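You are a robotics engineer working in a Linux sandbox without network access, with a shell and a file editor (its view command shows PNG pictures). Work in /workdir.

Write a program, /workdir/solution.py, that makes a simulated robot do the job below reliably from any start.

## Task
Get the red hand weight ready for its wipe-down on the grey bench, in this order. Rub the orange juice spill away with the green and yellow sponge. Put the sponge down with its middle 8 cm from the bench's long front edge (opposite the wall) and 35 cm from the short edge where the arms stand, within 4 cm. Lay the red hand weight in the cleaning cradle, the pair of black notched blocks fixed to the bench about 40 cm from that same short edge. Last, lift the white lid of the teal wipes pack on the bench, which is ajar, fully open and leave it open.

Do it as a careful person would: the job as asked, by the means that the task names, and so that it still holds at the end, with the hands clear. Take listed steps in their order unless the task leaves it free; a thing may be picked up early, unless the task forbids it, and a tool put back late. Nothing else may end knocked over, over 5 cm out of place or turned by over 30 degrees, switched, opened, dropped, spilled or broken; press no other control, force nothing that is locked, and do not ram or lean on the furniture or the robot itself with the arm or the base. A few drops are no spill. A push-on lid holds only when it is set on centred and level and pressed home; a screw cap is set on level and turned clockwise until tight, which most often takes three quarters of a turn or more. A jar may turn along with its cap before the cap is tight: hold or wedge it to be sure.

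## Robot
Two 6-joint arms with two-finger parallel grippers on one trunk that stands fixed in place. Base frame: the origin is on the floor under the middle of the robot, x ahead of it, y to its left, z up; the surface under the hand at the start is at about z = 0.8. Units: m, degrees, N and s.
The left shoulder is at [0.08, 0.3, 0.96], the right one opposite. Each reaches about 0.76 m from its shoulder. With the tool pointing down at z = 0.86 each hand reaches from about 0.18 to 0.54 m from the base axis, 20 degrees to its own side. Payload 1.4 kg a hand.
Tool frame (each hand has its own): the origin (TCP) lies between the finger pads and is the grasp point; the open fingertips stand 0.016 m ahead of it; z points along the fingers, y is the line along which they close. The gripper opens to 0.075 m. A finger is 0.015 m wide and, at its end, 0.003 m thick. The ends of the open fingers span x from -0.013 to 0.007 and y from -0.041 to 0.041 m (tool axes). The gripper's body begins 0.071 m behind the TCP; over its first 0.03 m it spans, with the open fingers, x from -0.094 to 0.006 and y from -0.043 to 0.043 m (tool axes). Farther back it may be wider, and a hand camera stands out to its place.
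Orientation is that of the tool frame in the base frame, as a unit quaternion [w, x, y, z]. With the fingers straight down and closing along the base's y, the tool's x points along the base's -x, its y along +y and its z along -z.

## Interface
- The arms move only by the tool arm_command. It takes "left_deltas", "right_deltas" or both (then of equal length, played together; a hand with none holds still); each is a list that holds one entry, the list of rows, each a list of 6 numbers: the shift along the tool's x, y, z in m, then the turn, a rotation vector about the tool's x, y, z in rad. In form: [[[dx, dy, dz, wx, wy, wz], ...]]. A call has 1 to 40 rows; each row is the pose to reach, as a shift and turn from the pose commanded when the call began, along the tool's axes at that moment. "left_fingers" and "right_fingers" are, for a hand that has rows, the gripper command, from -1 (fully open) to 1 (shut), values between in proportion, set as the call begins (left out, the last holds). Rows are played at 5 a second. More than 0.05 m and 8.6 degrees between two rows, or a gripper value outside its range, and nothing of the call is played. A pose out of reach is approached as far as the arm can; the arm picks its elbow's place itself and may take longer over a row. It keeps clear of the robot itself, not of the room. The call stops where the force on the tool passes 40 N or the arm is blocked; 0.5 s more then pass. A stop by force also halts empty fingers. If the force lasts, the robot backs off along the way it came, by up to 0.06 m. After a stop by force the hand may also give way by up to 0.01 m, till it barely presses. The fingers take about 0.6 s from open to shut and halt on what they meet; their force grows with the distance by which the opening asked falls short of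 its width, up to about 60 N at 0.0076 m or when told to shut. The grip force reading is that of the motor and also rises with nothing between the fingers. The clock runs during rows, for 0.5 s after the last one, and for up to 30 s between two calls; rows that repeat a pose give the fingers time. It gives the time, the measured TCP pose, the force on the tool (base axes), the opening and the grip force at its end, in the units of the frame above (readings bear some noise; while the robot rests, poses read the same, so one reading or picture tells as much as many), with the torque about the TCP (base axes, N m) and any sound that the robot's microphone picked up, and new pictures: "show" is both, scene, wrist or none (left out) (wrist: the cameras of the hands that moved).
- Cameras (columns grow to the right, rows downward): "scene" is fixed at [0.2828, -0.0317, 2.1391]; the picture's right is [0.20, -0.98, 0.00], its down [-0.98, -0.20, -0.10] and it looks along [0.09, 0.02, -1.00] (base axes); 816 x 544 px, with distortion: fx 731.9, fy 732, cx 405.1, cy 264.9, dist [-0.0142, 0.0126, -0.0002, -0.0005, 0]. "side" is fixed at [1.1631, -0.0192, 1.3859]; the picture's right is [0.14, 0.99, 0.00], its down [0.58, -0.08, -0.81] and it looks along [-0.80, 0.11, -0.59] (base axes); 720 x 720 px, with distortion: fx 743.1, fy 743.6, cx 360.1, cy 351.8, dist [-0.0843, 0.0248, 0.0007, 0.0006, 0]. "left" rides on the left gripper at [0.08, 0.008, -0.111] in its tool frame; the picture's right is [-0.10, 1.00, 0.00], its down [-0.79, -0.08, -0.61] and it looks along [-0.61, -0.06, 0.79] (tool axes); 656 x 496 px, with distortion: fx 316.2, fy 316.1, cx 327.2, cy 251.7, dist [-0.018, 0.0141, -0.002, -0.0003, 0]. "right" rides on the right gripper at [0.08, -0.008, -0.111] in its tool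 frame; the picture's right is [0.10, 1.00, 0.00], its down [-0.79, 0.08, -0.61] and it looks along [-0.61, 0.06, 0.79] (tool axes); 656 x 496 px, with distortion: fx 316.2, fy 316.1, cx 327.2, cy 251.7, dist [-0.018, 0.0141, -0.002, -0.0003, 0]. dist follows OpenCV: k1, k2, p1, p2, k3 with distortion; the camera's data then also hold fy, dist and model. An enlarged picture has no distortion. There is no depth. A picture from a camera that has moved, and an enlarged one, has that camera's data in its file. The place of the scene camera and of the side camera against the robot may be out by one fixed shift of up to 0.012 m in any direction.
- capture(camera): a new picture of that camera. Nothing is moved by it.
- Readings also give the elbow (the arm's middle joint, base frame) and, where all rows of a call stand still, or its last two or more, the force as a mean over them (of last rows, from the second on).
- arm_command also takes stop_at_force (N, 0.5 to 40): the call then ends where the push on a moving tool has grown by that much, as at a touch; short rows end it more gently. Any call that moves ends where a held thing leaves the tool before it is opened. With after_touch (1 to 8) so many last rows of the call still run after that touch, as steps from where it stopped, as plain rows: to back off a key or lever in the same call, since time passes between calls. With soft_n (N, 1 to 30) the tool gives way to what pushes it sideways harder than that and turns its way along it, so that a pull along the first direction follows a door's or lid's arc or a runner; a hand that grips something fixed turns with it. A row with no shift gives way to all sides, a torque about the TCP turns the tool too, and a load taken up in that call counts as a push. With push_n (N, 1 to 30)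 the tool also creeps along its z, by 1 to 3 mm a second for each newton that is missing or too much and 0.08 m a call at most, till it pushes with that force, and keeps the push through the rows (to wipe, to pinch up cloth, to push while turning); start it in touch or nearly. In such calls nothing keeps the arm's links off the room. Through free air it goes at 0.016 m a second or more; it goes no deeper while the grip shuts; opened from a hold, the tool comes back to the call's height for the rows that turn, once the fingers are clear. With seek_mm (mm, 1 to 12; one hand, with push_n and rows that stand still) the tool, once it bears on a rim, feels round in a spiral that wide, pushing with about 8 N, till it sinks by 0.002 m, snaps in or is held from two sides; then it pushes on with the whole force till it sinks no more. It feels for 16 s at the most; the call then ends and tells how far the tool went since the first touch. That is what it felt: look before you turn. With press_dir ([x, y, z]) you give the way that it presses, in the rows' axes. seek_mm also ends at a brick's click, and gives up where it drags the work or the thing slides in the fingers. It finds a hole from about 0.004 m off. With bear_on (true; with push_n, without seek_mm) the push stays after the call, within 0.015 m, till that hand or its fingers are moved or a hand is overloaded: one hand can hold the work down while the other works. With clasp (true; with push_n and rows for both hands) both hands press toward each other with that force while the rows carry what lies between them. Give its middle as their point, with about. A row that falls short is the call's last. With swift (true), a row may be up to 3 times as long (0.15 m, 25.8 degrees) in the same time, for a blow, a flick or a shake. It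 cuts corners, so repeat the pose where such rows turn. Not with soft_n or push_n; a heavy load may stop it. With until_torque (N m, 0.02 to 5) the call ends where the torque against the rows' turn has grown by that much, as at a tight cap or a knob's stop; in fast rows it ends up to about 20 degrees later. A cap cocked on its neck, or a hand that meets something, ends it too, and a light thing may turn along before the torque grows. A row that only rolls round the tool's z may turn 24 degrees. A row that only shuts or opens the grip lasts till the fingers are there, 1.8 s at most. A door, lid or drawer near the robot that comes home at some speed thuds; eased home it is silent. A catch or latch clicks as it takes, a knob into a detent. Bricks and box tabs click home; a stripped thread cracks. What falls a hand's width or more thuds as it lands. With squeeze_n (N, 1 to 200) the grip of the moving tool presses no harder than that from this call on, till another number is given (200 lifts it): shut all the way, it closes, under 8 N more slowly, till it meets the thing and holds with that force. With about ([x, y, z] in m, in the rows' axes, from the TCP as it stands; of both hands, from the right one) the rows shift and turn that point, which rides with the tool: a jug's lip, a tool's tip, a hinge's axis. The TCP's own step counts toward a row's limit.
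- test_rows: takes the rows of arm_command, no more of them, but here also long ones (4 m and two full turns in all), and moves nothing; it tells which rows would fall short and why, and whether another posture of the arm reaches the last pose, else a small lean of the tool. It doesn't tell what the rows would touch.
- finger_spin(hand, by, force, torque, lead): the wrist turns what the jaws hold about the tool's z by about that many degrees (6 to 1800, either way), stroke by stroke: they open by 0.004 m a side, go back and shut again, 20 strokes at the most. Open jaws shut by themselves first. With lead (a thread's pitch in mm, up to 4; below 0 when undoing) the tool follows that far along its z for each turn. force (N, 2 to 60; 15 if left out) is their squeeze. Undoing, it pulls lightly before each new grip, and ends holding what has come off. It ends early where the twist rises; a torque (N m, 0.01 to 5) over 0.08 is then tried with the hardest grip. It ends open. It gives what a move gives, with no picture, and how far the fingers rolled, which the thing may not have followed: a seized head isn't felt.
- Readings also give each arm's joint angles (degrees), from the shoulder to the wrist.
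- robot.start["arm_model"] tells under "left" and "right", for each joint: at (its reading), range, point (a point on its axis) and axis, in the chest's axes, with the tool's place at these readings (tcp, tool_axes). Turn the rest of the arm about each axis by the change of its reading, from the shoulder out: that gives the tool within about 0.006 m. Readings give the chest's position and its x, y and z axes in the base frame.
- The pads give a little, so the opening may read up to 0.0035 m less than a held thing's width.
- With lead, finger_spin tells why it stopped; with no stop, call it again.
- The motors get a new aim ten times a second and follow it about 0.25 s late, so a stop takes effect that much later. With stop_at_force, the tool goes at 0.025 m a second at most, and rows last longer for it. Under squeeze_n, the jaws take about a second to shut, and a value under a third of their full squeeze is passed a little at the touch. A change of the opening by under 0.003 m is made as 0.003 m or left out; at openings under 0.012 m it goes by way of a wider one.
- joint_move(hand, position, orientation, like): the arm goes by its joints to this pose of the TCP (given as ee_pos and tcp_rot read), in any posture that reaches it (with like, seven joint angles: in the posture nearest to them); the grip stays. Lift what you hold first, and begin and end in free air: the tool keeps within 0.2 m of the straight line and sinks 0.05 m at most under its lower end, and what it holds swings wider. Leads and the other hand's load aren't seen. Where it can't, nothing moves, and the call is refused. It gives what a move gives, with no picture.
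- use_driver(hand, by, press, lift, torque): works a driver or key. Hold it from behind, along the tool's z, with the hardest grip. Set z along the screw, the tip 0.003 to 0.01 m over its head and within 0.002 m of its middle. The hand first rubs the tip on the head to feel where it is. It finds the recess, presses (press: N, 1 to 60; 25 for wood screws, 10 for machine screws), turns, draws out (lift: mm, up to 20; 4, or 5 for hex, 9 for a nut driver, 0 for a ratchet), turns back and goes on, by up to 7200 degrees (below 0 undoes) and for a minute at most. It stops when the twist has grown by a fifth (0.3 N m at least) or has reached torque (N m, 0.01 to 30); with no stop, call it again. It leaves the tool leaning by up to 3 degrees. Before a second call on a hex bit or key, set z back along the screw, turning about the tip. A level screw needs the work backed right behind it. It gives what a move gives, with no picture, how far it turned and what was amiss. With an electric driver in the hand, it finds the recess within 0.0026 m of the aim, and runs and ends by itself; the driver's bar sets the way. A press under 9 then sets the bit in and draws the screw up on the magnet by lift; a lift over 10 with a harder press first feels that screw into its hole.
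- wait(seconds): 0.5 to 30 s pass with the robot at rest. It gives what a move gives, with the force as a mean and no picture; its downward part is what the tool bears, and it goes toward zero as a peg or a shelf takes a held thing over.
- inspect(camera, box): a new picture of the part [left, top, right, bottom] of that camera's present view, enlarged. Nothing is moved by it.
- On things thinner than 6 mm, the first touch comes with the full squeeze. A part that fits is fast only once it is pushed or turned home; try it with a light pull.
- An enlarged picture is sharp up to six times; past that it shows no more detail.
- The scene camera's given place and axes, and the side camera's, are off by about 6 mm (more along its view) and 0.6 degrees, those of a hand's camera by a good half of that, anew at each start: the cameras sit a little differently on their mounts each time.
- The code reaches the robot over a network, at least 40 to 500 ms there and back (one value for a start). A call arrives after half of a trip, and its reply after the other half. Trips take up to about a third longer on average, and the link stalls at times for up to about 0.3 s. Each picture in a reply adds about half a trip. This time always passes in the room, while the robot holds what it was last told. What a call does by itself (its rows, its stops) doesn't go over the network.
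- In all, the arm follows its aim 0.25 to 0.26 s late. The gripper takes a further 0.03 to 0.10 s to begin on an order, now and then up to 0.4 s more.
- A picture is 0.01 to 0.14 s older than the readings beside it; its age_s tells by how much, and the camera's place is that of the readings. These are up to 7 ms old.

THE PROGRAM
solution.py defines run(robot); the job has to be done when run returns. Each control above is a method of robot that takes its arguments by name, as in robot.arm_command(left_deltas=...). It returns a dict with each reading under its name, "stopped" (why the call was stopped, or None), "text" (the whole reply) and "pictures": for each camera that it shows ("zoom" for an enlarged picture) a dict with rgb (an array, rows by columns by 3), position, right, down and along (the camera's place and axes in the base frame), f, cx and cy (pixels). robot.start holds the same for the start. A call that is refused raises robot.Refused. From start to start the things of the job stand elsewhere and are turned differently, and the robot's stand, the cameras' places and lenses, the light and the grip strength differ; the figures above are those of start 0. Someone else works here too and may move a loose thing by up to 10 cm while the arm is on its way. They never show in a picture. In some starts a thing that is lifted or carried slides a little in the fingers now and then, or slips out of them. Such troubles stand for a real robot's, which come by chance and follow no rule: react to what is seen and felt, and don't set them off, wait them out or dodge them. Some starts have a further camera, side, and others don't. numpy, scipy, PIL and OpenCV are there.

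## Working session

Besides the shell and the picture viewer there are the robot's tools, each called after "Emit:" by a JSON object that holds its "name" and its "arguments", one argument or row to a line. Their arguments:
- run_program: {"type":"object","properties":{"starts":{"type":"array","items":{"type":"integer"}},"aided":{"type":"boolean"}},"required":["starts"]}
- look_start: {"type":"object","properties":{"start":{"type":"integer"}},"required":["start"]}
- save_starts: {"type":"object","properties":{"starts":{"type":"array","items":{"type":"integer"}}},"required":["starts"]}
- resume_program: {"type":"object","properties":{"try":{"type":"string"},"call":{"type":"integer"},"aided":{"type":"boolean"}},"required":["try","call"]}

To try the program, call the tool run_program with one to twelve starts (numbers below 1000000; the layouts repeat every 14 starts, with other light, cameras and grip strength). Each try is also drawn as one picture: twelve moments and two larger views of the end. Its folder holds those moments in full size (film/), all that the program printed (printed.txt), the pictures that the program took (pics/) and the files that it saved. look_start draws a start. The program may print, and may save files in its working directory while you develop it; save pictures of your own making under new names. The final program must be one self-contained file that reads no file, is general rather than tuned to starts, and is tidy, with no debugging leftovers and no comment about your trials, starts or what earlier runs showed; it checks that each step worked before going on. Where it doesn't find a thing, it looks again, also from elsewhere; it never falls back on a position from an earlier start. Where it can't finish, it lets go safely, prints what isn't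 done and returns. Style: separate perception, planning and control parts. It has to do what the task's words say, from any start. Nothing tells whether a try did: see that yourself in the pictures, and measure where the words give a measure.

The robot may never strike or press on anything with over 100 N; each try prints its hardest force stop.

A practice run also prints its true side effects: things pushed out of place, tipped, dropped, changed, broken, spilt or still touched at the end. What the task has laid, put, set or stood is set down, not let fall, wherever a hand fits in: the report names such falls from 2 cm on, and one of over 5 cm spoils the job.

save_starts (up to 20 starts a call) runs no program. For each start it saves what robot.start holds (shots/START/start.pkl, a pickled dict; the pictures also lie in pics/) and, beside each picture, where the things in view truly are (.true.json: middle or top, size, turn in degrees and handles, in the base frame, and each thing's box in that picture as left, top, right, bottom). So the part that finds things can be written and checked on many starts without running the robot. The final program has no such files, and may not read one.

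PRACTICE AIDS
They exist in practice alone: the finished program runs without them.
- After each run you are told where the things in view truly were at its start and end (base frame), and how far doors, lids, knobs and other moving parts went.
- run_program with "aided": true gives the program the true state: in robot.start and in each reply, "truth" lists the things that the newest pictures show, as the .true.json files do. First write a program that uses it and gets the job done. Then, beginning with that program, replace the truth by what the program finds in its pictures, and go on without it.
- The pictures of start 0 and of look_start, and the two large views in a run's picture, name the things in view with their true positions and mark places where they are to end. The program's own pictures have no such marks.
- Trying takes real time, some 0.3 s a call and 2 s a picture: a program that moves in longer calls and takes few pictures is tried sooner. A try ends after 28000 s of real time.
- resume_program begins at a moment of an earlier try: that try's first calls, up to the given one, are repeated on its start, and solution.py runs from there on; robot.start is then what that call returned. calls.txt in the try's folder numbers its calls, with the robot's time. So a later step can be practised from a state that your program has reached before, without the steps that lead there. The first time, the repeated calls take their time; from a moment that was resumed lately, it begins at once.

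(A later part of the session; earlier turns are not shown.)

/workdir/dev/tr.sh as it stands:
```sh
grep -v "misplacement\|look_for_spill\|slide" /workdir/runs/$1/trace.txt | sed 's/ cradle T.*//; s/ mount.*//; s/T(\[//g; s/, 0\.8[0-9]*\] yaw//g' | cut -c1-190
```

Emit:
{"name": "run_program", "arguments": {
  "starts": [46,47,48,49,50,51,52,53,54,55,58,1016]
}}

```text
start 46: the program ran to its end; ended at 146 s after 72 calls; force stops 0; side effects: none; picture: runs/030_start46/film.png
truly, at the start (base frame, m): sponge middle [0.647, 0.221, 0.816]; cleaning bench top top [0.98, -0.09, 0.8], turned 90.0 degrees; hand weight middle [0.416, 0.17, 0.826], turned -59.0 degrees; right cleaning cradle top [0.68, -0.11, 0.804], turned 90.0 degrees; bench wipes pack lid middle [0.437, -0.095, 0.873], turned to 30.0 degrees (shut 0.0, open 150.0); dial middle [0.48, -0.38, 0.848], turned to 0.0 degrees (shut 0.0, open 355.0); kitchen timer middle [0.48, -0.38, 0.817], turned -180.0 degrees; paper cup middle [0.36, -0.38, 0.856], turned 90.0 degrees; wipes pack middle [0.43, -0.095, 0.823], turned 180.0 degrees; kitchen scale tare button middle [0.745, -0.264, 0.819], slid to -0.0 (shut 0.0, open 0.002); kitchen scale middle [0.8, -0.35, 0.809], turned 180.0 degrees; right bench drawer middle [0.577, 0.12, 0.66], slid to 0.0 (shut 0.0, open 0.36)
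truly, at the end (base frame, m): sponge middle [0.629, 0.205, 0.816]; cleaning bench top top [0.98, -0.09, 0.8], turned 90.0 degrees; hand weight middle [0.679, -0.107, 0.832], turned -1.0 degrees; right cleaning cradle top [0.68, -0.11, 0.804], turned 90.0 degrees; bench wipes pack lid middle [0.505, -0.095, 0.865], turned to 150.0 degrees (shut 0.0, open 150.0); paper cup middle [0.36, -0.38, 0.856], turned 90.0 degrees; dial middle [0.48, -0.38, 0.848], turned to 0.0 degrees (shut 0.0, open 355.0); kitchen timer middle [0.48, -0.38, 0.817], turned -180.0 degrees; wet wipe middle [0.432, -0.095, 0.834], its own corners [[0.45, -0.015, 0.833], [0.414, -0.015, 0.834], [0.414, -0.175, 0.834], [0.45, -0.175, 0.833]], 39% lying open; wipes pack middle [0.432, -0.095, 0.823], turned -180.0 degrees
truly, parts that move: bench wipes pack lid turns from 0 (shut) to 150 (open) degrees: 30 at the start, 30 to 150 on the way, 150 at the end; dial turns from 0 (shut) to 355 (open) degrees: 0 at the start, 0 to 0 on the way, 0 at the end; kitchen scale tare button slides from 0 (shut) to 2 (open) mm: -0 at the start, -0 to -0 on the way, -0 at the end; right bench drawer slides from 0 (shut) to 360 (open) mm: 0 at the start, 0 to 0 on the way, 0 at the end
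All done.
calls 72 real 437

start 47: the program ran to its end; ended at 225 s after 108 calls; force stops 0; side effects: none; picture: runs/030_start47/film.png
truly, at the start (base frame, m): sponge middle [0.603, 0.294, 0.816]; cleaning bench top top [1.03, -0.04, 0.8], turned 90.0 degrees; hand weight middle [0.416, 0.213, 0.826], turned -108.0 degrees; right cleaning cradle top [0.73, -0.06, 0.804], turned 90.0 degrees; bench wipes pack lid middle [0.487, -0.045, 0.873], turned to 30.0 degrees (shut 0.0, open 150.0); paper cup middle [0.41, -0.33, 0.856], turned 90.0 degrees; dial middle [0.53, -0.33, 0.848], turned to 0.0 degrees (shut 0.0, open 355.0); kitchen timer middle [0.53, -0.33, 0.817], turned -180.0 degrees; wet wipe middle [0.48, -0.045, 0.834], its own corners [[0.498, 0.035, 0.833], [0.462, 0.035, 0.834], [0.462, -0.125, 0.834], [0.498, -0.125, 0.833]], 39% lying open; wipes pack middle [0.48, -0.045, 0.823], turned 180.0 degrees; right bench drawer middle [0.627, 0.17, 0.66], slid to 0.0 (shut 0.0, open 0.36)
truly, at the end (base frame, m): sponge middle [0.687, 0.265, 0.816]; cleaning bench top top [1.03, -0.04, 0.8], turned 90.0 degrees; hand weight middle [0.73, -0.063, 0.833], turned 178.0 degrees; right cleaning cradle top [0.73, -0.06, 0.804], turned 90.0 degrees; bench wipes pack lid middle [0.554, -0.045, 0.865], turned to 150.0 degrees (shut 0.0, open 150.0); paper cup middle [0.41, -0.33, 0.856], turned 90.0 degrees; dial middle [0.53, -0.33, 0.848], turned to 0.0 degrees (shut 0.0, open 355.0); kitchen timer middle [0.53, -0.33, 0.817], turned -180.0 degrees; wet wipe middle [0.481, -0.045, 0.834], its own corners [[0.499, 0.035, 0.833], [0.463, 0.035, 0.834], [0.463, -0.125, 0.834], [0.499, -0.125, 0.833]], 39% lying open; wipes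 pack middle [0.481, -0.045, 0.823], turned 180.0 degrees
truly, parts that move: bench wipes pack lid turns from 0 (shut) to 150 (open) degrees: 30 at the start, 30 to 150 on the way, 150 at the end; dial turns from 0 (shut) to 355 (open) degrees: 0 at the start, 0 to 0 on the way, 0 at the end; right bench drawer slides from 0 (shut) to 360 (open) mm: 0 at the start, 0 to 0 on the way, 0 at the end; middle bench drawer slides from 0 (shut) to 360 (open) mm: 0 at the start, 0 to 0 on the way, 0 at the end; kitchen scale tare button slides from 0 (shut) to 2 (open) mm: -0 at the start, -0 to -0 on the way, -0 at the end
Setback: the weight has been moved
Setback: stopped in row 10 (left hand): the held thing left the tool; the comma
All done.
calls 108 real 603

start 48: the program ran to its end; ended at 298 s after 159 calls; force stops 0; side effects: none; picture: runs/030_start48/film.png
truly, at the start (base frame, m): sponge middle [0.673, 0.244, 0.816]; hand weight middle [0.431, 0.118, 0.826], turned 36.0 degrees; right cleaning cradle top [0.73, -0.11, 0.804], turned 90.0 degrees; bench wipes pack lid middle [0.487, -0.095, 0.873], turned to 30.0 degrees (shut 0.0, open 150.0); paper cup middle [0.41, -0.38, 0.856], turned 90.0 degrees; dial middle [0.53, -0.38, 0.848], turned to 0.0 degrees (shut 0.0, open 355.0); kitchen timer middle [0.53, -0.38, 0.817], turned -180.0 degrees; wet wipe middle [0.48, -0.095, 0.834], its own corners [[0.498, -0.015, 0.833], [0.462, -0.015, 0.834], [0.462, -0.175, 0.834], [0.498, -0.175, 0.833]], 39% lying open; wipes pack middle [0.48, -0.095, 0.823], turned 180.0 degrees; right bench drawer middle [0.627, 0.12, 0.66], slid to 0.0 (shut 0.0, open 0.36)
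truly, at the end (base frame, m): sponge middle [0.686, 0.213, 0.816]; hand weight middle [0.729, -0.111, 0.832], turned 0.0 degrees; right cleaning cradle top [0.73, -0.11, 0.804], turned 90.0 degrees; bench wipes pack lid middle [0.557, -0.095, 0.865], turned to 149.9 degrees (shut 0.0, open 150.0); paper cup middle [0.41, -0.38, 0.856], turned 90.0 degrees; dial middle [0.53, -0.38, 0.848], turned to 0.0 degrees (shut 0.0, open 355.0); kitchen timer middle [0.53, -0.38, 0.817], turned -180.0 degrees; wet wipe middle [0.484, -0.096, 0.834], its own corners [[0.502, -0.015, 0.833], [0.466, -0.016, 0.834], [0.466, -0.176, 0.834], [0.502, -0.175, 0.833]], 40% lying open; wipes pack middle [0.484, -0.095, 0.823], turned -180.0 degrees
truly, parts that move: bench wipes pack lid turns from 0 (shut) to 150 (open) degrees: 30 at the start, 30 to 150 on the way, 149.9 at the end; dial turns from 0 (shut) to 355 (open) degrees: 0 at the start, 0 to 0 on the way, 0 at the end; right bench drawer slides from 0 (shut) to 360 (open) mm: 0 at the start, 0 to 0 on the way, 0 at the end; middle bench drawer slides from 0 (shut) to 360 (open) mm: 0 at the start, 0 to 0 on the way, 0 at the end; kitchen scale tare button slides from 0 (shut) to 2 (open) mm: -0 at the start, -0 to -0 on the way, -0 at the end
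Setback: the weight has been moved
Setback: stopped in row 8 (left hand): the held thing left the tool; the comman
Setback: stopped in row 10 (right hand): the held thing left the tool; the comm
All done.
calls 159 real 762

start 49: the program ran to its end; ended at 167 s after 78 calls; force stops 0; side effects: none; picture: runs/030_start49/film.png
truly, at the start (base frame, m): sponge middle [0.47, 0.136, 0.816]; hand weight middle [0.362, 0.151, 0.826], turned -174.0 degrees; right cleaning cradle top [0.68, -0.11, 0.804], turned 90.0 degrees; bench wipes pack lid middle [0.437, -0.095, 0.873], turned to 30.0 degrees (shut 0.0, open 150.0); dial middle [0.48, -0.38, 0.848], turned to 0.0 degrees (shut 0.0, open 355.0); kitchen timer middle [0.48, -0.38, 0.817], turned -180.0 degrees; paper cup middle [0.36, -0.38, 0.856], turned 90.0 degrees; wet wipe middle [0.43, -0.095, 0.834], its own corners [[0.448, -0.015, 0.833], [0.412, -0.015, 0.834], [0.412, -0.175, 0.834], [0.448, -0.175, 0.833]], 39% lying open; wipes pack middle [0.43, -0.095, 0.823], turned 180.0 degrees; kitchen scale tare button middle [0.745, -0.264, 0.819], slid to -0.0 (shut 0.0, open 0.002); kitchen scale middle [0.8, -0.35, 0.809], turned 180.0 degrees; right bench drawer middle [0.577, 0.12, 0.66], slid to 0.0 (shut 0.0, open 0.36)
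truly, at the end (base frame, m): sponge middle [0.635, 0.207, 0.816]; hand weight middle [0.675, -0.109, 0.833], turned 179.0 degrees; right cleaning cradle top [0.68, -0.11, 0.804], turned 90.0 degrees; bench wipes pack lid middle [0.507, -0.096, 0.865], turned to 150.0 degrees (shut 0.0, open 150.0); paper cup middle [0.36, -0.38, 0.856], turned 90.0 degrees; dial middle [0.48, -0.38, 0.848], turned to 0.0 degrees (shut 0.0, open 355.0); kitchen timer middle [0.48, -0.38, 0.817], turned -180.0 degrees; wet wipe middle [0.435, -0.095, 0.834], its own corners [[0.454, -0.015, 0.833], [0.418, -0.015, 0.834], [0.416, -0.175, 0.834], [0.452, -0.175, 0.833]], 39% lying open; wipes pack middle [0.435, -0.095, 0.823], turned 179.0 degrees
truly, parts that move: bench wipes pack lid turns from 0 (shut) to 150 (open) degrees: 30 at the start, 30 to 150 on the way, 150 at the end; dial turns from 0 (shut) to 355 (open) degrees: 0 at the start, 0 to 0 on the way, 0 at the end; kitchen scale tare button slides from 0 (shut) to 2 (open) mm: -0 at the start, -0 to -0 on the way, -0 at the end; right bench drawer slides from 0 (shut) to 360 (open) mm: 0 at the start, 0 to 0 on the way, 0 at the end
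All done.
calls 78 real 481

start 50: the program ran to its end; ended at 184 s after 83 calls; force stops 0; side effects: none; picture: runs/030_start50/film.png
truly, at the start (base frame, m): sponge middle [0.567, 0.156, 0.816]; cleaning bench top top [1.03, -0.14, 0.8], turned 90.0 degrees; hand weight middle [0.384, 0.102, 0.826], turned 23.0 degrees; right cleaning cradle top [0.73, -0.16, 0.804], turned 90.0 degrees; bench wipes pack lid middle [0.487, -0.145, 0.873], turned to 30.0 degrees (shut 0.0, open 150.0); paper cup middle [0.41, -0.43, 0.856], turned 90.0 degrees; wet wipe middle [0.48, -0.145, 0.834], its own corners [[0.498, -0.065, 0.833], [0.462, -0.065, 0.834], [0.462, -0.225, 0.834], [0.498, -0.225, 0.833]], 39% lying open; dial middle [0.53, -0.43, 0.848], turned to 0.0 degrees (shut 0.0, open 355.0); wipes pack middle [0.48, -0.145, 0.823], turned 180.0 degrees; kitchen timer middle [0.53, -0.43, 0.817], turned -180.0 degrees; right bench drawer middle [0.627, 0.07, 0.66], slid to 0.0 (shut 0.0, open 0.36); kitchen scale tare button middle [0.795, -0.314, 0.819], slid to -0.0 (shut 0.0, open 0.002)
truly, at the end (base frame, m): sponge middle [0.682, 0.167, 0.816]; cleaning bench top top [1.03, -0.14, 0.8], turned 90.0 degrees; hand weight middle [0.729, -0.159, 0.832], turned 0.0 degrees; right cleaning cradle top [0.73, -0.16, 0.804], turned 90.0 degrees; bench wipes pack lid middle [0.555, -0.145, 0.865], turned to 150.0 degrees (shut 0.0, open 150.0); paper cup middle [0.41, -0.43, 0.856], turned 90.0 degrees; wet wipe middle [0.482, -0.145, 0.834], its own corners [[0.5, -0.065, 0.833], [0.464, -0.065, 0.834], [0.464, -0.225, 0.834], [0.5, -0.225, 0.833]], 39% lying open; wipes pack middle [0.482, -0.145, 0.823], turned 180.0 degrees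; dial middle [0.53, -0.43, 0.848], turned to 0.0 degrees (shut 0.0, open 355.0); kitchen timer middle [0.53, -0.43, 0.817], turned -180.0 degrees
truly, parts that move: bench wipes pack lid turns from 0 (shut) to 150 (open) degrees: 30 at the start, 30 to 150 on the way, 150 at the end; dial turns from 0 (shut) to 355 (open) degrees: 0 at the start, 0 to 0 on the way, 0 at the end; right bench drawer slides from 0 (shut) to 360 (open) mm: 0 at the start, 0 to 0 on the way, 0 at the end; kitchen scale tare button slides from 0 (shut) to 2 (open) mm: -0 at the start, -0 to -0 on the way, -0 at the end
All done.
calls 83 real 497

start 51: the program ran to its end; ended at 147 s after 78 calls; force stops 0; side effects: none; picture: runs/030_start51/film.png
truly, at the start (base frame, m): sponge middle [0.386, 0.164, 0.816]; hand weight middle [0.42, 0.05, 0.826], turned 90.0 degrees; right cleaning cradle top [0.68, -0.16, 0.804], turned 90.0 degrees; bench wipes pack lid middle [0.437, -0.145, 0.873], turned to 30.0 degrees (shut 0.0, open 150.0); paper cup middle [0.36, -0.43, 0.856], turned 90.0 degrees; dial middle [0.48, -0.43, 0.848], turned to 0.0 degrees (shut 0.0, open 355.0); wet wipe middle [0.43, -0.145, 0.834], its own corners [[0.448, -0.065, 0.833], [0.412, -0.065, 0.834], [0.412, -0.225, 0.834], [0.448, -0.225, 0.833]], 39% lying open; kitchen timer middle [0.48, -0.43, 0.817], turned -180.0 degrees; wipes pack middle [0.43, -0.145, 0.823], turned 180.0 degrees; kitchen scale tare button middle [0.745, -0.314, 0.819], slid to -0.0 (shut 0.0, open 0.002); right bench drawer middle [0.577, 0.07, 0.66], slid to 0.0 (shut 0.0, open 0.36); kitchen scale middle [0.8, -0.4, 0.809], turned 180.0 degrees
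truly, at the end (base frame, m): sponge middle [0.633, 0.15, 0.816]; hand weight middle [0.679, -0.167, 0.832], turned -180.0 degrees; right cleaning cradle top [0.68, -0.16, 0.804], turned 90.0 degrees; bench wipes pack lid middle [0.506, -0.145, 0.865], turned to 150.0 degrees (shut 0.0, open 150.0); paper cup middle [0.36, -0.43, 0.856], turned 90.0 degrees; wet wipe middle [0.434, -0.145, 0.834], its own corners [[0.452, -0.065, 0.833], [0.416, -0.065, 0.834], [0.415, -0.225, 0.834], [0.451, -0.225, 0.833]], 39% lying open; dial middle [0.48, -0.43, 0.848], turned to 0.0 degrees (shut 0.0, open 355.0); wipes pack middle [0.433, -0.145, 0.823], turned 180.0 degrees; kitchen timer middle [0.48, -0.43, 0.817], turned -180.0 degrees
truly, parts that move: bench wipes pack lid turns from 0 (shut) to 150 (open) degrees: 30 at the start, 30 to 150 on the way, 150 at the end; dial turns from 0 (shut) to 355 (open) degrees: 0 at the start, 0 to 0 on the way, 0 at the end; kitchen scale tare button slides from 0 (shut) to 2 (open) mm: -0 at the start, -0 to -0 on the way, -0 at the end; right bench drawer slides from 0 (shut) to 360 (open) mm: 0 at the start, 0 to 0 on the way, 0 at the end
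All done.
calls 78 real 453

start 52: the program ran to its end; ended at 245 s after 111 calls; force stops 0; side effects: none; picture: runs/030_start52/film.png
truly, at the start (base frame, m): sponge middle [0.68, 0.262, 0.816]; cleaning bench top top [1.03, -0.04, 0.8], turned 90.0 degrees; hand weight middle [0.476, 0.274, 0.826], turned 13.0 degrees; right cleaning cradle top [0.73, -0.06, 0.804], turned 90.0 degrees; bench wipes pack lid middle [0.487, -0.045, 0.873], turned to 30.0 degrees (shut 0.0, open 150.0); paper cup middle [0.41, -0.33, 0.856], turned 90.0 degrees; dial middle [0.53, -0.33, 0.848], turned to 0.0 degrees (shut 0.0, open 355.0); kitchen timer middle [0.53, -0.33, 0.817], turned -180.0 degrees; wet wipe middle [0.48, -0.045, 0.834], its own corners [[0.498, 0.035, 0.833], [0.462, 0.035, 0.834], [0.462, -0.125, 0.834], [0.498, -0.125, 0.833]], 39% lying open; wipes pack middle [0.48, -0.045, 0.823], turned 180.0 degrees; right bench drawer middle [0.627, 0.17, 0.66], slid to 0.0 (shut 0.0, open 0.36)
truly, at the end (base frame, m): sponge middle [0.684, 0.259, 0.816]; cleaning bench top top [1.03, -0.04, 0.8], turned 90.0 degrees; hand weight middle [0.728, -0.057, 0.833], turned 0.0 degrees; right cleaning cradle top [0.73, -0.06, 0.804], turned 90.0 degrees; bench wipes pack lid middle [0.557, -0.044, 0.865], turned to 150.0 degrees (shut 0.0, open 150.0); paper cup middle [0.41, -0.33, 0.856], turned 90.0 degrees; dial middle [0.53, -0.33, 0.848], turned to 0.0 degrees (shut 0.0, open 355.0); kitchen timer middle [0.53, -0.33, 0.817], turned -180.0 degrees; wet wipe middle [0.485, -0.045, 0.834], its own corners [[0.502, 0.035, 0.833], [0.466, 0.035, 0.834], [0.467, -0.125, 0.834], [0.503, -0.125, 0.833]], 39% lying open; wipes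 pack middle [0.484, -0.045, 0.823], turned -179.0 degrees
truly, parts that move: bench wipes pack lid turns from 0 (shut) to 150 (open) degrees: 30 at the start, 30 to 150 on the way, 150 at the end; dial turns from 0 (shut) to 355 (open) degrees: 0 at the start, 0 to 0 on the way, 0 at the end; right bench drawer slides from 0 (shut) to 360 (open) mm: 0 at the start, 0 to 0 on the way, 0 at the end; kitchen scale tare button slides from 0 (shut) to 2 (open) mm: -0 at the start, -0 to -0 on the way, -0 at the end; middle bench drawer slides from 0 (shut) to 360 (open) mm: 0 at the start, 0 to 0 on the way, 0 at the end
All done.
calls 111 real 600

start 53: the program ran to its end; ended at 183 s after 83 calls; force stops 0; side effects: none; picture: runs/030_start53/film.png
truly, at the start (base frame, m): sponge middle [0.52, 0.125, 0.816]; hand weight middle [0.442, 0.274, 0.826], turned -168.0 degrees; right cleaning cradle top [0.73, -0.06, 0.804], turned 90.0 degrees; bench wipes pack lid middle [0.487, -0.045, 0.873], turned to 30.0 degrees (shut 0.0, open 150.0); paper cup middle [0.41, -0.33, 0.856], turned 90.0 degrees; dial middle [0.53, -0.33, 0.848], turned to 0.0 degrees (shut 0.0, open 355.0); kitchen timer middle [0.53, -0.33, 0.817], turned -180.0 degrees; wet wipe middle [0.48, -0.045, 0.834], its own corners [[0.498, 0.035, 0.833], [0.462, 0.035, 0.834], [0.462, -0.125, 0.834], [0.498, -0.125, 0.833]], 39% lying open; wipes pack middle [0.48, -0.045, 0.823], turned 180.0 degrees; right bench drawer middle [0.627, 0.17, 0.66], slid to 0.0 (shut 0.0, open 0.36)
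truly, at the end (base frame, m): sponge middle [0.684, 0.265, 0.816]; cleaning bench top top [1.03, -0.04, 0.8], turned 90.0 degrees; hand weight middle [0.73, -0.066, 0.832], turned 180.0 degrees; right cleaning cradle top [0.73, -0.06, 0.804], turned 90.0 degrees; bench wipes pack lid middle [0.554, -0.045, 0.865], turned to 150.0 degrees (shut 0.0, open 150.0); paper cup middle [0.41, -0.33, 0.856], turned 90.0 degrees; dial middle [0.53, -0.33, 0.848], turned to 0.0 degrees (shut 0.0, open 355.0); kitchen timer middle [0.53, -0.33, 0.817], turned -180.0 degrees; wet wipe middle [0.482, -0.045, 0.834], its own corners [[0.499, 0.035, 0.833], [0.463, 0.035, 0.834], [0.464, -0.125, 0.834], [0.5, -0.125, 0.833]], 39% lying open; wipes pack middle [0.481, -0.045, 0.823], turned -180.0 degrees
truly, parts that move: bench wipes pack lid turns from 0 (shut) to 150 (open) degrees: 30 at the start, 30 to 150 on the way, 150 at the end; dial turns from 0 (shut) to 355 (open) degrees: 0 at the start, 0 to 0 on the way, 0 at the end; right bench drawer slides from 0 (shut) to 360 (open) mm: 0 at the start, 0 to 0 on the way, 0 at the end; kitchen scale tare button slides from 0 (shut) to 2 (open) mm: -0 at the start, -0 to -0 on the way, -0 at the end
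All done.
calls 83 real 486

start 54: the program ran to its end; ended at 181 s after 77 calls; force stops 0; side effects: none; picture: runs/030_start54/film.png
truly, at the start (base frame, m): sponge middle [0.416, 0.246, 0.816]; hand weight middle [0.406, 0.086, 0.826], turned -78.0 degrees; right cleaning cradle top [0.73, -0.11, 0.804], turned 90.0 degrees; bench wipes pack lid middle [0.487, -0.095, 0.873], turned to 30.0 degrees (shut 0.0, open 150.0); paper cup middle [0.41, -0.38, 0.856], turned 90.0 degrees; dial middle [0.53, -0.38, 0.848], turned to 0.0 degrees (shut 0.0, open 355.0); kitchen timer middle [0.53, -0.38, 0.817], turned -180.0 degrees; wet wipe middle [0.48, -0.095, 0.834], its own corners [[0.498, -0.015, 0.833], [0.462, -0.015, 0.834], [0.462, -0.175, 0.834], [0.498, -0.175, 0.833]], 39% lying open; wipes pack middle [0.48, -0.095, 0.823], turned 180.0 degrees; right bench drawer middle [0.627, 0.12, 0.66], slid to 0.0 (shut 0.0, open 0.36)
truly, at the end (base frame, m): sponge middle [0.693, 0.219, 0.816]; cleaning bench top top [1.03, -0.09, 0.8], turned 90.0 degrees; hand weight middle [0.73, -0.117, 0.832], turned 0.0 degrees; right cleaning cradle top [0.73, -0.11, 0.804], turned 90.0 degrees; bench wipes pack lid middle [0.556, -0.094, 0.865], turned to 150.0 degrees (shut 0.0, open 150.0); paper cup middle [0.41, -0.38, 0.856], turned 90.0 degrees; dial middle [0.53, -0.38, 0.848], turned to 0.0 degrees (shut 0.0, open 355.0); kitchen timer middle [0.53, -0.38, 0.817], turned -180.0 degrees; wet wipe middle [0.484, -0.095, 0.834], its own corners [[0.501, -0.015, 0.833], [0.465, -0.015, 0.834], [0.467, -0.175, 0.834], [0.503, -0.175, 0.833]], 39% lying open; wipes pack middle [0.484, -0.095, 0.823], turned -179.0 degrees
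truly, parts that move: bench wipes pack lid turns from 0 (shut) to 150 (open) degrees: 30 at the start, 30 to 150 on the way, 150 at the end; dial turns from 0 (shut) to 355 (open) degrees: 0 at the start, 0 to 0 on the way, 0 at the end; right bench drawer slides from 0 (shut) to 360 (open) mm: 0 at the start, 0 to 0 on the way, 0 at the end; kitchen scale tare button slides from 0 (shut) to 2 (open) mm: -0 at the start, -0 to -0 on the way, -0 at the end
All done.
calls 77 real 550

start 55: the program ran to its end; ended at 141 s after 80 calls; force stops 0; side effects: none; picture: runs/030_start55/film.png
truly, at the start (base frame, m): sponge middle [0.616, 0.161, 0.816]; cleaning bench top top [0.98, -0.14, 0.8], turned 90.0 degrees; hand weight middle [0.385, 0.142, 0.826], turned -161.0 degrees; right cleaning cradle top [0.68, -0.16, 0.804], turned 90.0 degrees; bench wipes pack lid middle [0.437, -0.145, 0.873], turned to 30.0 degrees (shut 0.0, open 150.0); paper cup middle [0.36, -0.43, 0.856], turned 90.0 degrees; dial middle [0.48, -0.43, 0.848], turned to 0.0 degrees (shut 0.0, open 355.0); kitchen timer middle [0.48, -0.43, 0.817], turned -180.0 degrees; wet wipe middle [0.43, -0.145, 0.834], its own corners [[0.448, -0.065, 0.833], [0.412, -0.065, 0.834], [0.412, -0.225, 0.834], [0.448, -0.225, 0.833]], 39% lying open; wipes pack middle [0.43, -0.145, 0.823], turned 180.0 degrees; kitchen scale tare button middle [0.745, -0.314, 0.819], slid to -0.0 (shut 0.0, open 0.002); right bench drawer middle [0.577, 0.07, 0.66], slid to 0.0 (shut 0.0, open 0.36); kitchen scale middle [0.8, -0.4, 0.809], turned 180.0 degrees
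truly, at the end (base frame, m): sponge middle [0.638, 0.161, 0.816]; cleaning bench top top [0.98, -0.14, 0.8], turned 90.0 degrees; hand weight middle [0.681, -0.16, 0.832], turned 180.0 degrees; right cleaning cradle top [0.68, -0.16, 0.804], turned 90.0 degrees; bench wipes pack lid middle [0.505, -0.145, 0.865], turned to 150.0 degrees (shut 0.0, open 150.0); paper cup middle [0.36, -0.43, 0.856], turned 90.0 degrees; wet wipe middle [0.432, -0.145, 0.834], its own corners [[0.451, -0.065, 0.833], [0.415, -0.065, 0.834], [0.414, -0.225, 0.834], [0.45, -0.225, 0.833]], 40% lying open; dial middle [0.48, -0.43, 0.848], turned to 0.0 degrees (shut 0.0, open 355.0); wipes pack middle [0.432, -0.145, 0.823], turned 180.0 degrees; kitchen timer middle [0.48, -0.43, 0.817], turned -180.0 degrees
truly, parts that move: bench wipes pack lid turns from 0 (shut) to 150 (open) degrees: 30 at the start, 30 to 150 on the way, 150 at the end; dial turns from 0 (shut) to 355 (open) degrees: 0 at the start, 0 to 0 on the way, 0 at the end; kitchen scale tare button slides from 0 (shut) to 2 (open) mm: -0 at the start, -0 to -0 on the way, -0 at the end; right bench drawer slides from 0 (shut) to 360 (open) mm: 0 at the start, 0 to 0 on the way, 0 at the end; middle bench drawer slides from 0 (shut) to 360 (open) mm: 0 at the start, 0 to 0 on the way, 0 at the end
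All done.
calls 80 real 416

start 58: the program ran to its end; ended at 169 s after 86 calls; force stops 0; side effects: none; picture: runs/030_start58/film.png
truly, at the start (base frame, m): sponge middle [0.639, 0.237, 0.816]; hand weight middle [0.447, 0.115, 0.826], turned 2.0 degrees; right cleaning cradle top [0.73, -0.11, 0.804], turned 90.0 degrees; bench wipes pack lid middle [0.487, -0.095, 0.873], turned to 30.0 degrees (shut 0.0, open 150.0); paper cup middle [0.41, -0.38, 0.856], turned 90.0 degrees; dial middle [0.53, -0.38, 0.848], turned to 0.0 degrees (shut 0.0, open 355.0); kitchen timer middle [0.53, -0.38, 0.817], turned -180.0 degrees; wet wipe middle [0.48, -0.095, 0.834], its own corners [[0.498, -0.015, 0.833], [0.462, -0.015, 0.834], [0.462, -0.175, 0.834], [0.498, -0.175, 0.833]], 39% lying open; wipes pack middle [0.48, -0.095, 0.823], turned 180.0 degrees; right bench drawer middle [0.627, 0.12, 0.66], slid to 0.0 (shut 0.0, open 0.36)
truly, at the end (base frame, m): sponge middle [0.692, 0.218, 0.816]; hand weight middle [0.729, -0.113, 0.832], turned 0.0 degrees; right cleaning cradle top [0.73, -0.11, 0.804], turned 90.0 degrees; bench wipes pack lid middle [0.556, -0.095, 0.865], turned to 150.0 degrees (shut 0.0, open 150.0); paper cup middle [0.41, -0.38, 0.856], turned 90.0 degrees; dial middle [0.53, -0.38, 0.848], turned to 0.0 degrees (shut 0.0, open 355.0); kitchen timer middle [0.53, -0.38, 0.817], turned -180.0 degrees; wet wipe middle [0.483, -0.095, 0.834], its own corners [[0.502, -0.015, 0.833], [0.466, -0.015, 0.834], [0.465, -0.175, 0.834], [0.501, -0.175, 0.833]], 39% lying open; wipes pack middle [0.483, -0.095, 0.823], turned 180.0 degrees
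truly, parts that move: bench wipes pack lid turns from 0 (shut) to 150 (open) degrees: 30 at the start, 30 to 150 on the way, 150 at the end; dial turns from 0 (shut) to 355 (open) degrees: 0 at the start, 0 to 0 on the way, 0 at the end; right bench drawer slides from 0 (shut) to 360 (open) mm: 0 at the start, 0 to 0 on the way, 0 at the end; middle bench drawer slides from 0 (shut) to 360 (open) mm: 0 at the start, 0 to 0 on the way, 0 at the end; kitchen scale tare button slides from 0 (shut) to 2 (open) mm: -0 at the start, -0 to -0 on the way, -0 at the end
All done.
calls 86 real 509

start 1016: the program ran to its end; ended at 202 s after 105 calls; force stops 0; side effects: none; picture: runs/030_start1016/film.png
truly, at the start (base frame, m): sponge middle [0.567, 0.156, 0.816]; hand weight middle [0.384, 0.102, 0.826], turned 23.0 degrees; right cleaning cradle top [0.73, -0.16, 0.804], turned 90.0 degrees; bench wipes pack lid middle [0.487, -0.145, 0.873], turned to 30.0 degrees (shut 0.0, open 150.0); paper cup middle [0.41, -0.43, 0.856], turned 90.0 degrees; wet wipe middle [0.48, -0.145, 0.834], its own corners [[0.498, -0.065, 0.833], [0.462, -0.065, 0.834], [0.462, -0.225, 0.834], [0.498, -0.225, 0.833]], 39% lying open; wipes pack middle [0.48, -0.145, 0.823], turned 180.0 degrees; dial middle [0.53, -0.43, 0.848], turned to 0.0 degrees (shut 0.0, open 355.0); kitchen timer middle [0.53, -0.43, 0.817], turned -180.0 degrees; right bench drawer middle [0.627, 0.07, 0.66], slid to 0.0 (shut 0.0, open 0.36); kitchen scale tare button middle [0.795, -0.314, 0.819], slid to -0.0 (shut 0.0, open 0.002)
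truly, at the end (base frame, m): sponge middle [0.685, 0.159, 0.816]; hand weight middle [0.727, -0.154, 0.833], turned 0.0 degrees; right cleaning cradle top [0.73, -0.16, 0.804], turned 90.0 degrees; bench wipes pack lid middle [0.556, -0.145, 0.865], turned to 150.0 degrees (shut 0.0, open 150.0); paper cup middle [0.41, -0.43, 0.856], turned 90.0 degrees; wet wipe middle [0.483, -0.145, 0.834], its own corners [[0.501, -0.065, 0.833], [0.466, -0.065, 0.834], [0.465, -0.225, 0.834], [0.501, -0.225, 0.833]], 39% lying open; wipes pack middle [0.483, -0.145, 0.823], turned 180.0 degrees; dial middle [0.53, -0.43, 0.848], turned to 0.0 degrees (shut 0.0, open 355.0); kitchen timer middle [0.53, -0.43, 0.817], turned -180.0 degrees
truly, parts that move: bench wipes pack lid turns from 0 (shut) to 150 (open) degrees: 30 at the start, 30 to 150 on the way, 150 at the end; dial turns from 0 (shut) to 355 (open) degrees: 0 at the start, 0 to 0 on the way, 0 at the end; right bench drawer slides from 0 (shut) to 360 (open) mm: 0 at the start, 0 to 0 on the way, 0 at the end; kitchen scale tare button slides from 0 (shut) to 2 (open) mm: -0 at the start, -0 to -0 on the way, -0 at the end
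Setback: stopped in row 12 (right hand): the held thing left the tool; the comm
Setback: stopped in row 16 (right hand): the held thing left the tool; the comm
All done.
calls 105 real 535
```

```bash
cd /workdir; for s in 47 48 1016; do echo == $s; sh dev/tr.sh 030_start$s | grep -v "sight err" | head -60; done; for d in runs/030*; do echo -n "$d $(grep -c 'wipe left' $d/trace.txt 2>/dev/null); "; done
```

```text
== 47
   [3] survey sponge 0.607, 0.295 113) weight 0.42, 0.214 162) pack 0.484, -0.044 90)
[3|6s] use_sponge
[3|6s] bring_weight left .
Setback: the weight has been moved
   [11] survey sponge 0.607, 0.296 113) weight 0.421, 0.149 160) pack 0.484, -0.044 90)
[11|22s] use_sponge
[11|22s] bring_weight left .
   [18] approach Plan(0.92 t26 l0) q [-23.  25. 113.  19.  -1.  -1.] tilt 26
   [21] grasp p [0.421 0.148 0.827] F [-2.4, 0.7, 0.4] w 0.0288 g 58.3 off [ 0.7 -1.1 -0.6] [-0.5 -0.  -0.4]
   STOP 22 stopped in row 10 (left hand): the held thing left the tool; the commanded pose is now the measured one
Setback: stopped in row 10 (left hand): the held thing left the tool; the commanded pose is now the measured one
   [27] survey sponge 0.607, 0.296 113) weight 0.44, 0.208 164) pack 0.483, -0.044 90)
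[27|54s] use_sponge
[27|54s] bring_weight left .
   [34] approach Plan(0.91 t26 l0) q [-14.  24. 114.  18.   1.   4.] tilt 26
   [37] grasp p [0.442 0.207 0.829] F [-1.5, 0.9, -0.3] w 0.0288 g 57.9 off [ 2.7 -1.2  0.9] [-0.3 -0.3 -0.2]
   [38] check_landed p [0.407 0.175 0.836] F [-2.0, 0.7, 2.4] w 0.0288 g 58.1 off [0.5 0.5 8.6] [ 0.4 -0.4 -0.1] q [-25.  32.  98.  55. -27. -96.]
   [43] survey sponge 0.607, 0.296 113) weight 0.409, 0.166 72) pack 0.484, -0.044 90)
[43|90s] use_sponge
   [51] approach Plan(0.69 t0.0 l0.0) q [ 9. 56. 59. 51. 39. 75.] tilt 45
   [58] grasp p [0.598 0.312 0.825] F [-0.7, 0.2, 2.5] w 0.039 g 6.0 off [-0.7 -2.1 -0.3] [-0.2  0.1 -0. ]
[58|112s] wipe left 4
   [59] check_landed p [0.656 0.229 0.821] F [1.4, 0.9, 5.8] w 0.039 g 6.2 off [ 0.  -1.5 -2. ] [-0.  -0.1  0.3] q [-6. 53. 71. 14.  5.  9.]
   [65] check_landed p [0.666 0.264 0.825] F [3.0, -0.6, 3.7] w 0.039 g 5.8 off [-1.3 -2.7  2.2] [-0.   0.  -0.1] q [-4. 54. 69. 15. -2.  3.]
   [70] survey sponge 0.69, 0.266 178) weight 0.409, 0.166 72) pack 0.484, -0.044 91)
[71|154s] cradle_weight
[71|154s] bring_weight right .
   [78] approach Plan(0.67 t35 l12) q [ 48.  60.  53.  35. -24. -14.] tilt 37
   [81] grasp p [0.409 0.168 0.828] F [0.3, 1.1, 1.3] w 0.0288 g 58.6 off [-0.4  3.6  0.3] [ 0.6  0.6 -0. ]
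   [82] check_landed p [ 0.736 -0.06   0.839] F [-3.8, -0.8, 2.5] w 0.0288 g 57.9 off [ 4.6 -0.6  8. ] [-0.2 -1.6 -0.6] q [ 19.  70.  50.   1. -21. -76.]
   [83] measure_overhang -0.0029234435526401606
   [88] survey sponge 0.69, 0.266 178) weight 0.736, -0.063 89) pack 0.484, -0.044 90)
[89|193s] open_lid
   [106] survey sponge 0.69, 0.266 178) weight 0.736, -0.063 89) pack 0.484, -0.044 90)
   [108] measure_lid 150.0
All done.
calls 108 real 603
== 48
   [3] survey sponge 0.687, 0.263 94) weight 0.439, 0.131 126) pack 0.49, -0.086 89)
[3|6s] use_sponge
   [13] approach Plan(0.47 t0.0 l0.0 turn) q [-13.  43.  87.   7. -12. -14.] tilt 45
   [20] survey sponge 0.702, 0.268 122) weight 0.44, 0.131 126) pack 0.49, -0.085 89)
[20|38s] use_sponge
   [28] approach Plan(0.48 t0.0 l0.0) q [ 4. 59. 57. 28. 35. 54.] tilt 51
   [38] grasp p [0.69  0.286 0.829] F [-4.6, 0.3, 1.8] w 0.0385 g 4.3 off [ 1.  -1.1  2.3] [-0.3 -0.5  0.1]
[38|60s] wipe left 4
   [39] check_landed p [0.686 0.187 0.827] F [-0.3, 1.1, 5.7] w 0.0385 g 4.8 off [ 0.7 -2.   3.7] [-0.2 -0.7  0.4] q [-10.  54.  70.   8.  12.  14.]
[44|87s] wipe left 6
   [45] check_landed p [0.665 0.113 0.823] F [-7.9, 2.6, 6.7] w 0.0385 g 5.1 off [-0.  -0.3 -0.4] [-0.2 -0.5 -0.2] q [-15.  56.  65.  13.  20.  22.]
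   [51] check_landed p [0.669 0.227 0.83 ] F [-9.3, 1.5, 5.9] w 0.0385 g 5.0 off [ 1.5 -0.8  7. ] [-0.3 -0.8  0.2] q [-10.  47.  83.  -1.  -5.  -1.]
   [56] survey sponge 0.7, 0.23 176) weight 0.439, 0.131 126) pack 0.49, -0.086 89)
[57|122s] cradle_weight
[57|122s] bring_weight right .
Setback: the weight has been moved
   [67] survey sponge 0.7, 0.23 176) weight 0.475, 0.177 128) pack 0.49, -0.086 90)
[68|140s] cradle_weight
[68|140s] bring_weight left .
   [76] approach Plan(0.90 t26 l0) q [-17.  30. 103.  23.  13.  31.] tilt 26
   [79] grasp p [0.476 0.176 0.827] F [-2.1, 1.3, 1.1] w 0.029 g 58.2 off [ 1.  -2.2 -0.3] [-0.5  0.1  0.2]
   STOP 80 stopped in row 8 (left hand): the held thing left the tool; the commanded pose is now the measured one
Setback: stopped in row 8 (left hand): the held thing left the tool; the commanded pose is now the measured one
   [85] survey sponge 0.7, 0.23 176) weight 0.474, 0.176 127) pack 0.49, -0.086 89)
[86|168s] cradle_weight
[86|168s] bring_weight left .
   [93] approach Plan(0.95 t26 l0) q [-17.  30. 103.  24.  14.  32.] tilt 26
   [97] grasp p [0.474 0.177 0.827] F [-5.0, 0.6, 0.4] w 0.029 g 57.7 off [-0.2 -0.1 -0.7] [-0.   0.2  0. ]
   [98] check_landed p [0.41  0.094 0.827] F [-2.0, 0.0, -3.6] w 0.029 g 57.8 off [ 0.3 -1.3 -1.3] [-0.1 -0.2 -0. ] q [-29.  34.  95.  47.  25.  83.]
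   [103] survey sponge 0.7, 0.23 176) weight 0.414, 0.094 67) pack 0.49, -0.086 89)
[104|204s] cradle_weight
[104|204s] bring_weight right .
   [111] approach Plan(0.66 t35 l6) q [ 44.  42.  86.  19. -18. -17.] tilt 35
   [115] grasp p [0.415 0.093 0.826] F [-0.5, -2.4, 0.2] w 0.0288 g 57.3 off [ 0.4 -0.2 -1.2] [-0.2  0.  -0.4]
   STOP 116 stopped in row 10 (right hand): the held thing left the tool; the commanded pose is now the measured one
Setback: stopped in row 10 (right hand): the held thing left the tool; the commanded pose is now the measured one
   [121] survey sponge 0.7, 0.23 176) weight 0.432, 0.1 65) pack 0.49, -0.087 89)
[122|234s] cradle_weight
[122|234s] bring_weight right .
   [129] approach Plan(0.67 t35 l12) q [ 41.  48.  77.  24. -24. -15.] tilt 37
   [132] grasp p [0.432 0.1   0.827] F [-4.1, -3.6, 1.2] w 0.0286 g 57.9 off [ 0.3  1.2 -0.2] [ 0.2 -0.  -0.2]
   [133] check_landed p [ 0.743 -0.102  0.836] F [-6.5, -1.1, 1.4] w 0.0288 g 57.2 off [ 0.8 -1.3  4.9] [ 0.  -0.4  0.1] q [ 13.  68.  55.   0. -26. -80.]
   [134] measure_overhang -8.192528800614329e-05
   [139] survey sponge 0.7, 0.23 176) weight 0.746, -0.098 89) pack 0.49, -0.086 89)
[140|271s] open_lid
   [157] survey sponge 0.7, 0.23 176) weight 0.746, -0.099 89) pack 0.494, -0.086 90)
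   [159] measure_lid 150.0
All done.
calls 159 real 762
== 1016
   [3] survey sponge 0.578, 0.164 172) weight 0.392, 0.112 112) pack 0.486, -0.14 90)
[3|8s] use_sponge
   [10] approach Plan(0.15 t0.0 l0.0) q [-12.  36. 102.   3.   8.  -8.] tilt 46
   STOP 16 stopped in row 2 (left hand): the held thing left the tool; the commanded pose is now the measured one
   [17] grasp p [0.565 0.17  0.83 ] F [-0.5, -0.5, 1.0] w 0.0372 g 5.1 off [7.  0.7 3. ] [ 0.2 -1.1  0.5]
[17|28s] wipe left 4
   [18] check_landed p [0.677 0.132 0.825] F [-11.0, 2.9, 5.3] w 0.0372 g 6.5 off [2.4 0.1 2.2] [ 0.4 -1.2  0.4] q [-15.  65.  48.  27.   4.   3.]
   [24] check_landed p [0.676 0.168 0.829] F [-7.6, 1.4, 3.9] w 0.0372 g 5.9 off [3.  0.3 6.4] [-0.1 -1.3  0.3] q [-13.  61.  55.  24.  -2.  -3.]
   [29] survey sponge 0.698, 0.165 171) weight 0.392, 0.111 112) pack 0.486, -0.14 90)
[30|66s] cradle_weight
[30|66s] bring_weight right .
   [37] approach Plan(0.70 t10 l-12) q [ 55.  54.  61.  52.  -1. -59.] tilt 16
   [40] grasp p [0.392 0.111 0.828] F [-3.1, -4.6, 1.0] w 0.0292 g 57.2 off [0.2 0.2 0.2] [-0.1  0.1 -0.2]
   STOP 41 stopped in row 12 (right hand): the held thing left the tool; the commanded pose is now the measured one
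Setback: stopped in row 12 (right hand): the held thing left the tool; the commanded pose is now the measured one
   [46] survey sponge 0.698, 0.165 171) weight 0.46, 0.106 68) pack 0.486, -0.14 90)
[47|96s] cradle_weight
[47|96s] bring_weight right .
   [54] approach Plan(0.68 t35 l6) q [ 41.  56.  61.  35. -19. -20.] tilt 35
   [57] grasp p [0.461 0.108 0.829] F [2.2, 0.5, 1.2] w 0.029 g 57.2 off [1.3 2.9 1.7] [ 0.3  0.  -0. ]
   [58] check_landed p [ 0.738 -0.159  0.831] F [7.6, 1.5, -2.5] w 0.029 g 57.3 off [ 0.8 -0.4  0.3] [ 0.5  0.  -0.5] q [  8.  69.  49.  15. -28. -84.]
   [59] measure_overhang -0.010770191196342628
   STOP 60 stopped in row 16 (right hand): the held thing left the tool; the commanded pose is now the measured one
Setback: stopped in row 16 (right hand): the held thing left the tool; the commanded pose is now the measured one
   [65] survey sponge 0.698, 0.165 171) weight 0.74, -0.161 89) pack 0.486, -0.139 90)
[66|138s] cradle_weight
[66|138s] bring_weight right .
   [74] approach Plan(0.49 t20 l-54) q [ 14.  67.  55.   5.  -7. -81.] tilt 56
   [77] grasp p [ 0.738 -0.162  0.831] F [-7.4, -2.6, 0.5] w 0.0288 g 57.0 off [-0.3 -0.8 -1.7] [-0.1  0.3 -0.1]
   [78] check_landed p [ 0.736 -0.156  0.833] F [6.1, 0.6, -1.9] w 0.0288 g 57.0 off [-0.7  1.8  1.4] [0.  0.1 0.1] q [ 14.  70.  47.  15.  -8. -80.]
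   [79] measure_overhang 0.005826662930883943
   [84] survey sponge 0.698, 0.165 171) weight 0.738, -0.154 89) pack 0.486, -0.14 90)
[85|174s] open_lid
   [103] survey sponge 0.698, 0.165 171) weight 0.738, -0.154 89) pack 0.49, -0.14 90)
   [105] measure_lid 150.0
All done.
calls 105 real 535
runs/030_start1016 1; runs/030_start46 1; runs/030_start47 1; runs/030_start48 2; runs/030_start49 1; runs/030_start50 1; runs/030_start51 1; runs/030_start52 1; runs/030_start53 1; runs/030_start54 2; runs/030_start55 1; runs/030_start58 1; 
```

```bash
cd /workdir/dev; cat tdrop.py; cat ../src/x_sab.py
```

```text
from tplan import *
import random
def sim(k,seed):
    rng=random.Random(seed); s,sc=truescene(k); L,R=Kinematics(s,'left'),Kinematics(s,'right')
    for K in (L,R): K.error=np.r_[[rng.gauss(0,.009) for _ in range(3)],[rng.gauss(0,.04) for _ in range(3)]]
    qr=R.solve(tool_pose([.3,-.3,1.02],0,20))[0]
    sc=replace(sc.with_thing(SPONGE,level_pose(sc.sponge_goal(),-5)),spill=NO_POINTS)
    p=plan_weight_grasp(R,sc,qr)
    if p.ease<GOOD_EASE:
        st=plan_staging(L,R,sc,NO_POINTS); sc=sc.with_thing(WEIGHT,st.poses[0]); p=plan_weight_grasp(R,sc,qr)
    f=rng.uniform(0.05,1.1); qa,qb=R.reach(p.poses[0])[0],R.reach(p.poses[1])[0]
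    W=R.place(qa+min(f,1)*(qb-qa))@p.hold
    T=level_pose([W[0,3]+rng.gauss(0,.015),W[1,3]+rng.gauss(0,.015),.826],yaw_of(W)+rng.gauss(0,15))
    pack=Boxes([(sc.things[PACK],PACK.parts[0])])
    if pack.clearance(apply(T,np.vstack(WEIGHT.parts))).min()<-.015: return 'PACK',f'{k} f {f:.2f}'
    T=borne_by(sc.cradle,T); sc=sc.with_thing(WEIGHT,T); rel=inverse(sc.cradle)@T
    log=f'{k} #{seed} f {f:.2f} W {T[:3,3].round(3)} yaw {yaw_of(T):.0f} rel {rel[:3,3].round(3)} {wrap(yaw_of(rel),180):.0f} pitch {math.degrees(math.asin(T[2,0])):.0f}'
    t=time.time()
    for n in range(4):
        p=plan_weight_grasp(R,sc,qr); log+=f' | R {p.ease:.2f}'
        if p.ease<GOOD_EASE:
            for name,G in (('L',L),('R',R)):
                st=plan_staging(G,R,sc,NO_POINTS)
                if st.ease>LEAST_EASE and st.then.ease>p.ease+.1: break
            else: st=None
            if st: sc=sc.with_thing(WEIGHT,st.poses[0]); log+=f' stage{name} {st.ease:.2f}'; continue
        return 'ok' if p.ease>LEAST_EASE else 'FAIL',log+f' {time.time()-t:.0f}s'
    return 'LOOP',log
if __name__=='__main__':
    from multiprocessing import Pool
    with Pool(2) as pool: rs=pool.starmap(sim,[(i%14,i) for i in eval(sys.argv[1])],1)
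    for r in rs:
        if r[0] not in ('ok','PACK') or len(sys.argv)>2: print(*r)
    print(collections.Counter(r[0] for r in rs), sum('stageL' in r[1] for r in rs), sum('stageR' in r[1] for r in rs))


import random
SAB = dict(sponge=1, weight=1, askew=1, lid=1)
_send2 = Arm.send
def send2(self, targets, opening=None):
    if 'rng' not in SAB: SAB['rng'] = random.Random(int(self.link.robot.start['pictures']['scene']['rgb'].sum()))
    rng = SAB['rng']
    if self.held and len(targets) > 18 and SAB[self.held.name] and (self.held is SPONGE or self.side == 'right'):
        SAB[self.held.name] = 0
        k = int(len(targets) * rng.uniform(0.25, 0.85))
        print('SABOTAGE drop', self.held.name, k, len(targets), targets[k][:3, 3].round(2))
        _send2(self, targets[:k]) or _send2(self, targets[k:k + 3], 0.07)
        self.aim, self.force = self.read_pose, NO_FORCE
        return 'dropped'
    return _send2(self, targets, opening)
Arm.send = send2
_bring = Job.bring_weight
def bring(self, arm, make_plan):
    if arm.side == 'right' and not SAB['weight'] and SAB['askew']:
        SAB['askew'] = 0; rng = SAB['rng']
        plan = self.approach(arm, WEIGHT, make_plan(), make_plan)
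        self.grasp(arm, WEIGHT, plan)
        step = np.array([-rng.uniform(0, 0.02), rng.choice([-1, 1]) * rng.uniform(0.015, 0.045), 0.005, 0, 0, rng.uniform(-0.35, 0.35)])
        print('SABOTAGE askew', step.round(3))
        self.set_down(arm, nudged(plan.poses[1], step), 1)
        raise Setback('askew')
    return _bring(self, arm, make_plan)
Job.bring_weight = bring
_follow = Arm.follow
def follow(self, poses, pace=0.012):
    if len(poses) == 18 and SAB['lid']:
        SAB['lid'] = 0; k = SAB['rng'].randint(5, 16)
        print('SABOTAGE lid', 18 + k * 132 / 18)
        _follow(self, poses[:k], pace); _follow(self, [shifted(self.pose, [-0.03, 0, 0.01]), shifted(self.pose, [-0.04, 0, 0.06])])
        raise Setback('lid')
    return _follow(self, poses, pace)
Arm.follow = follow
```

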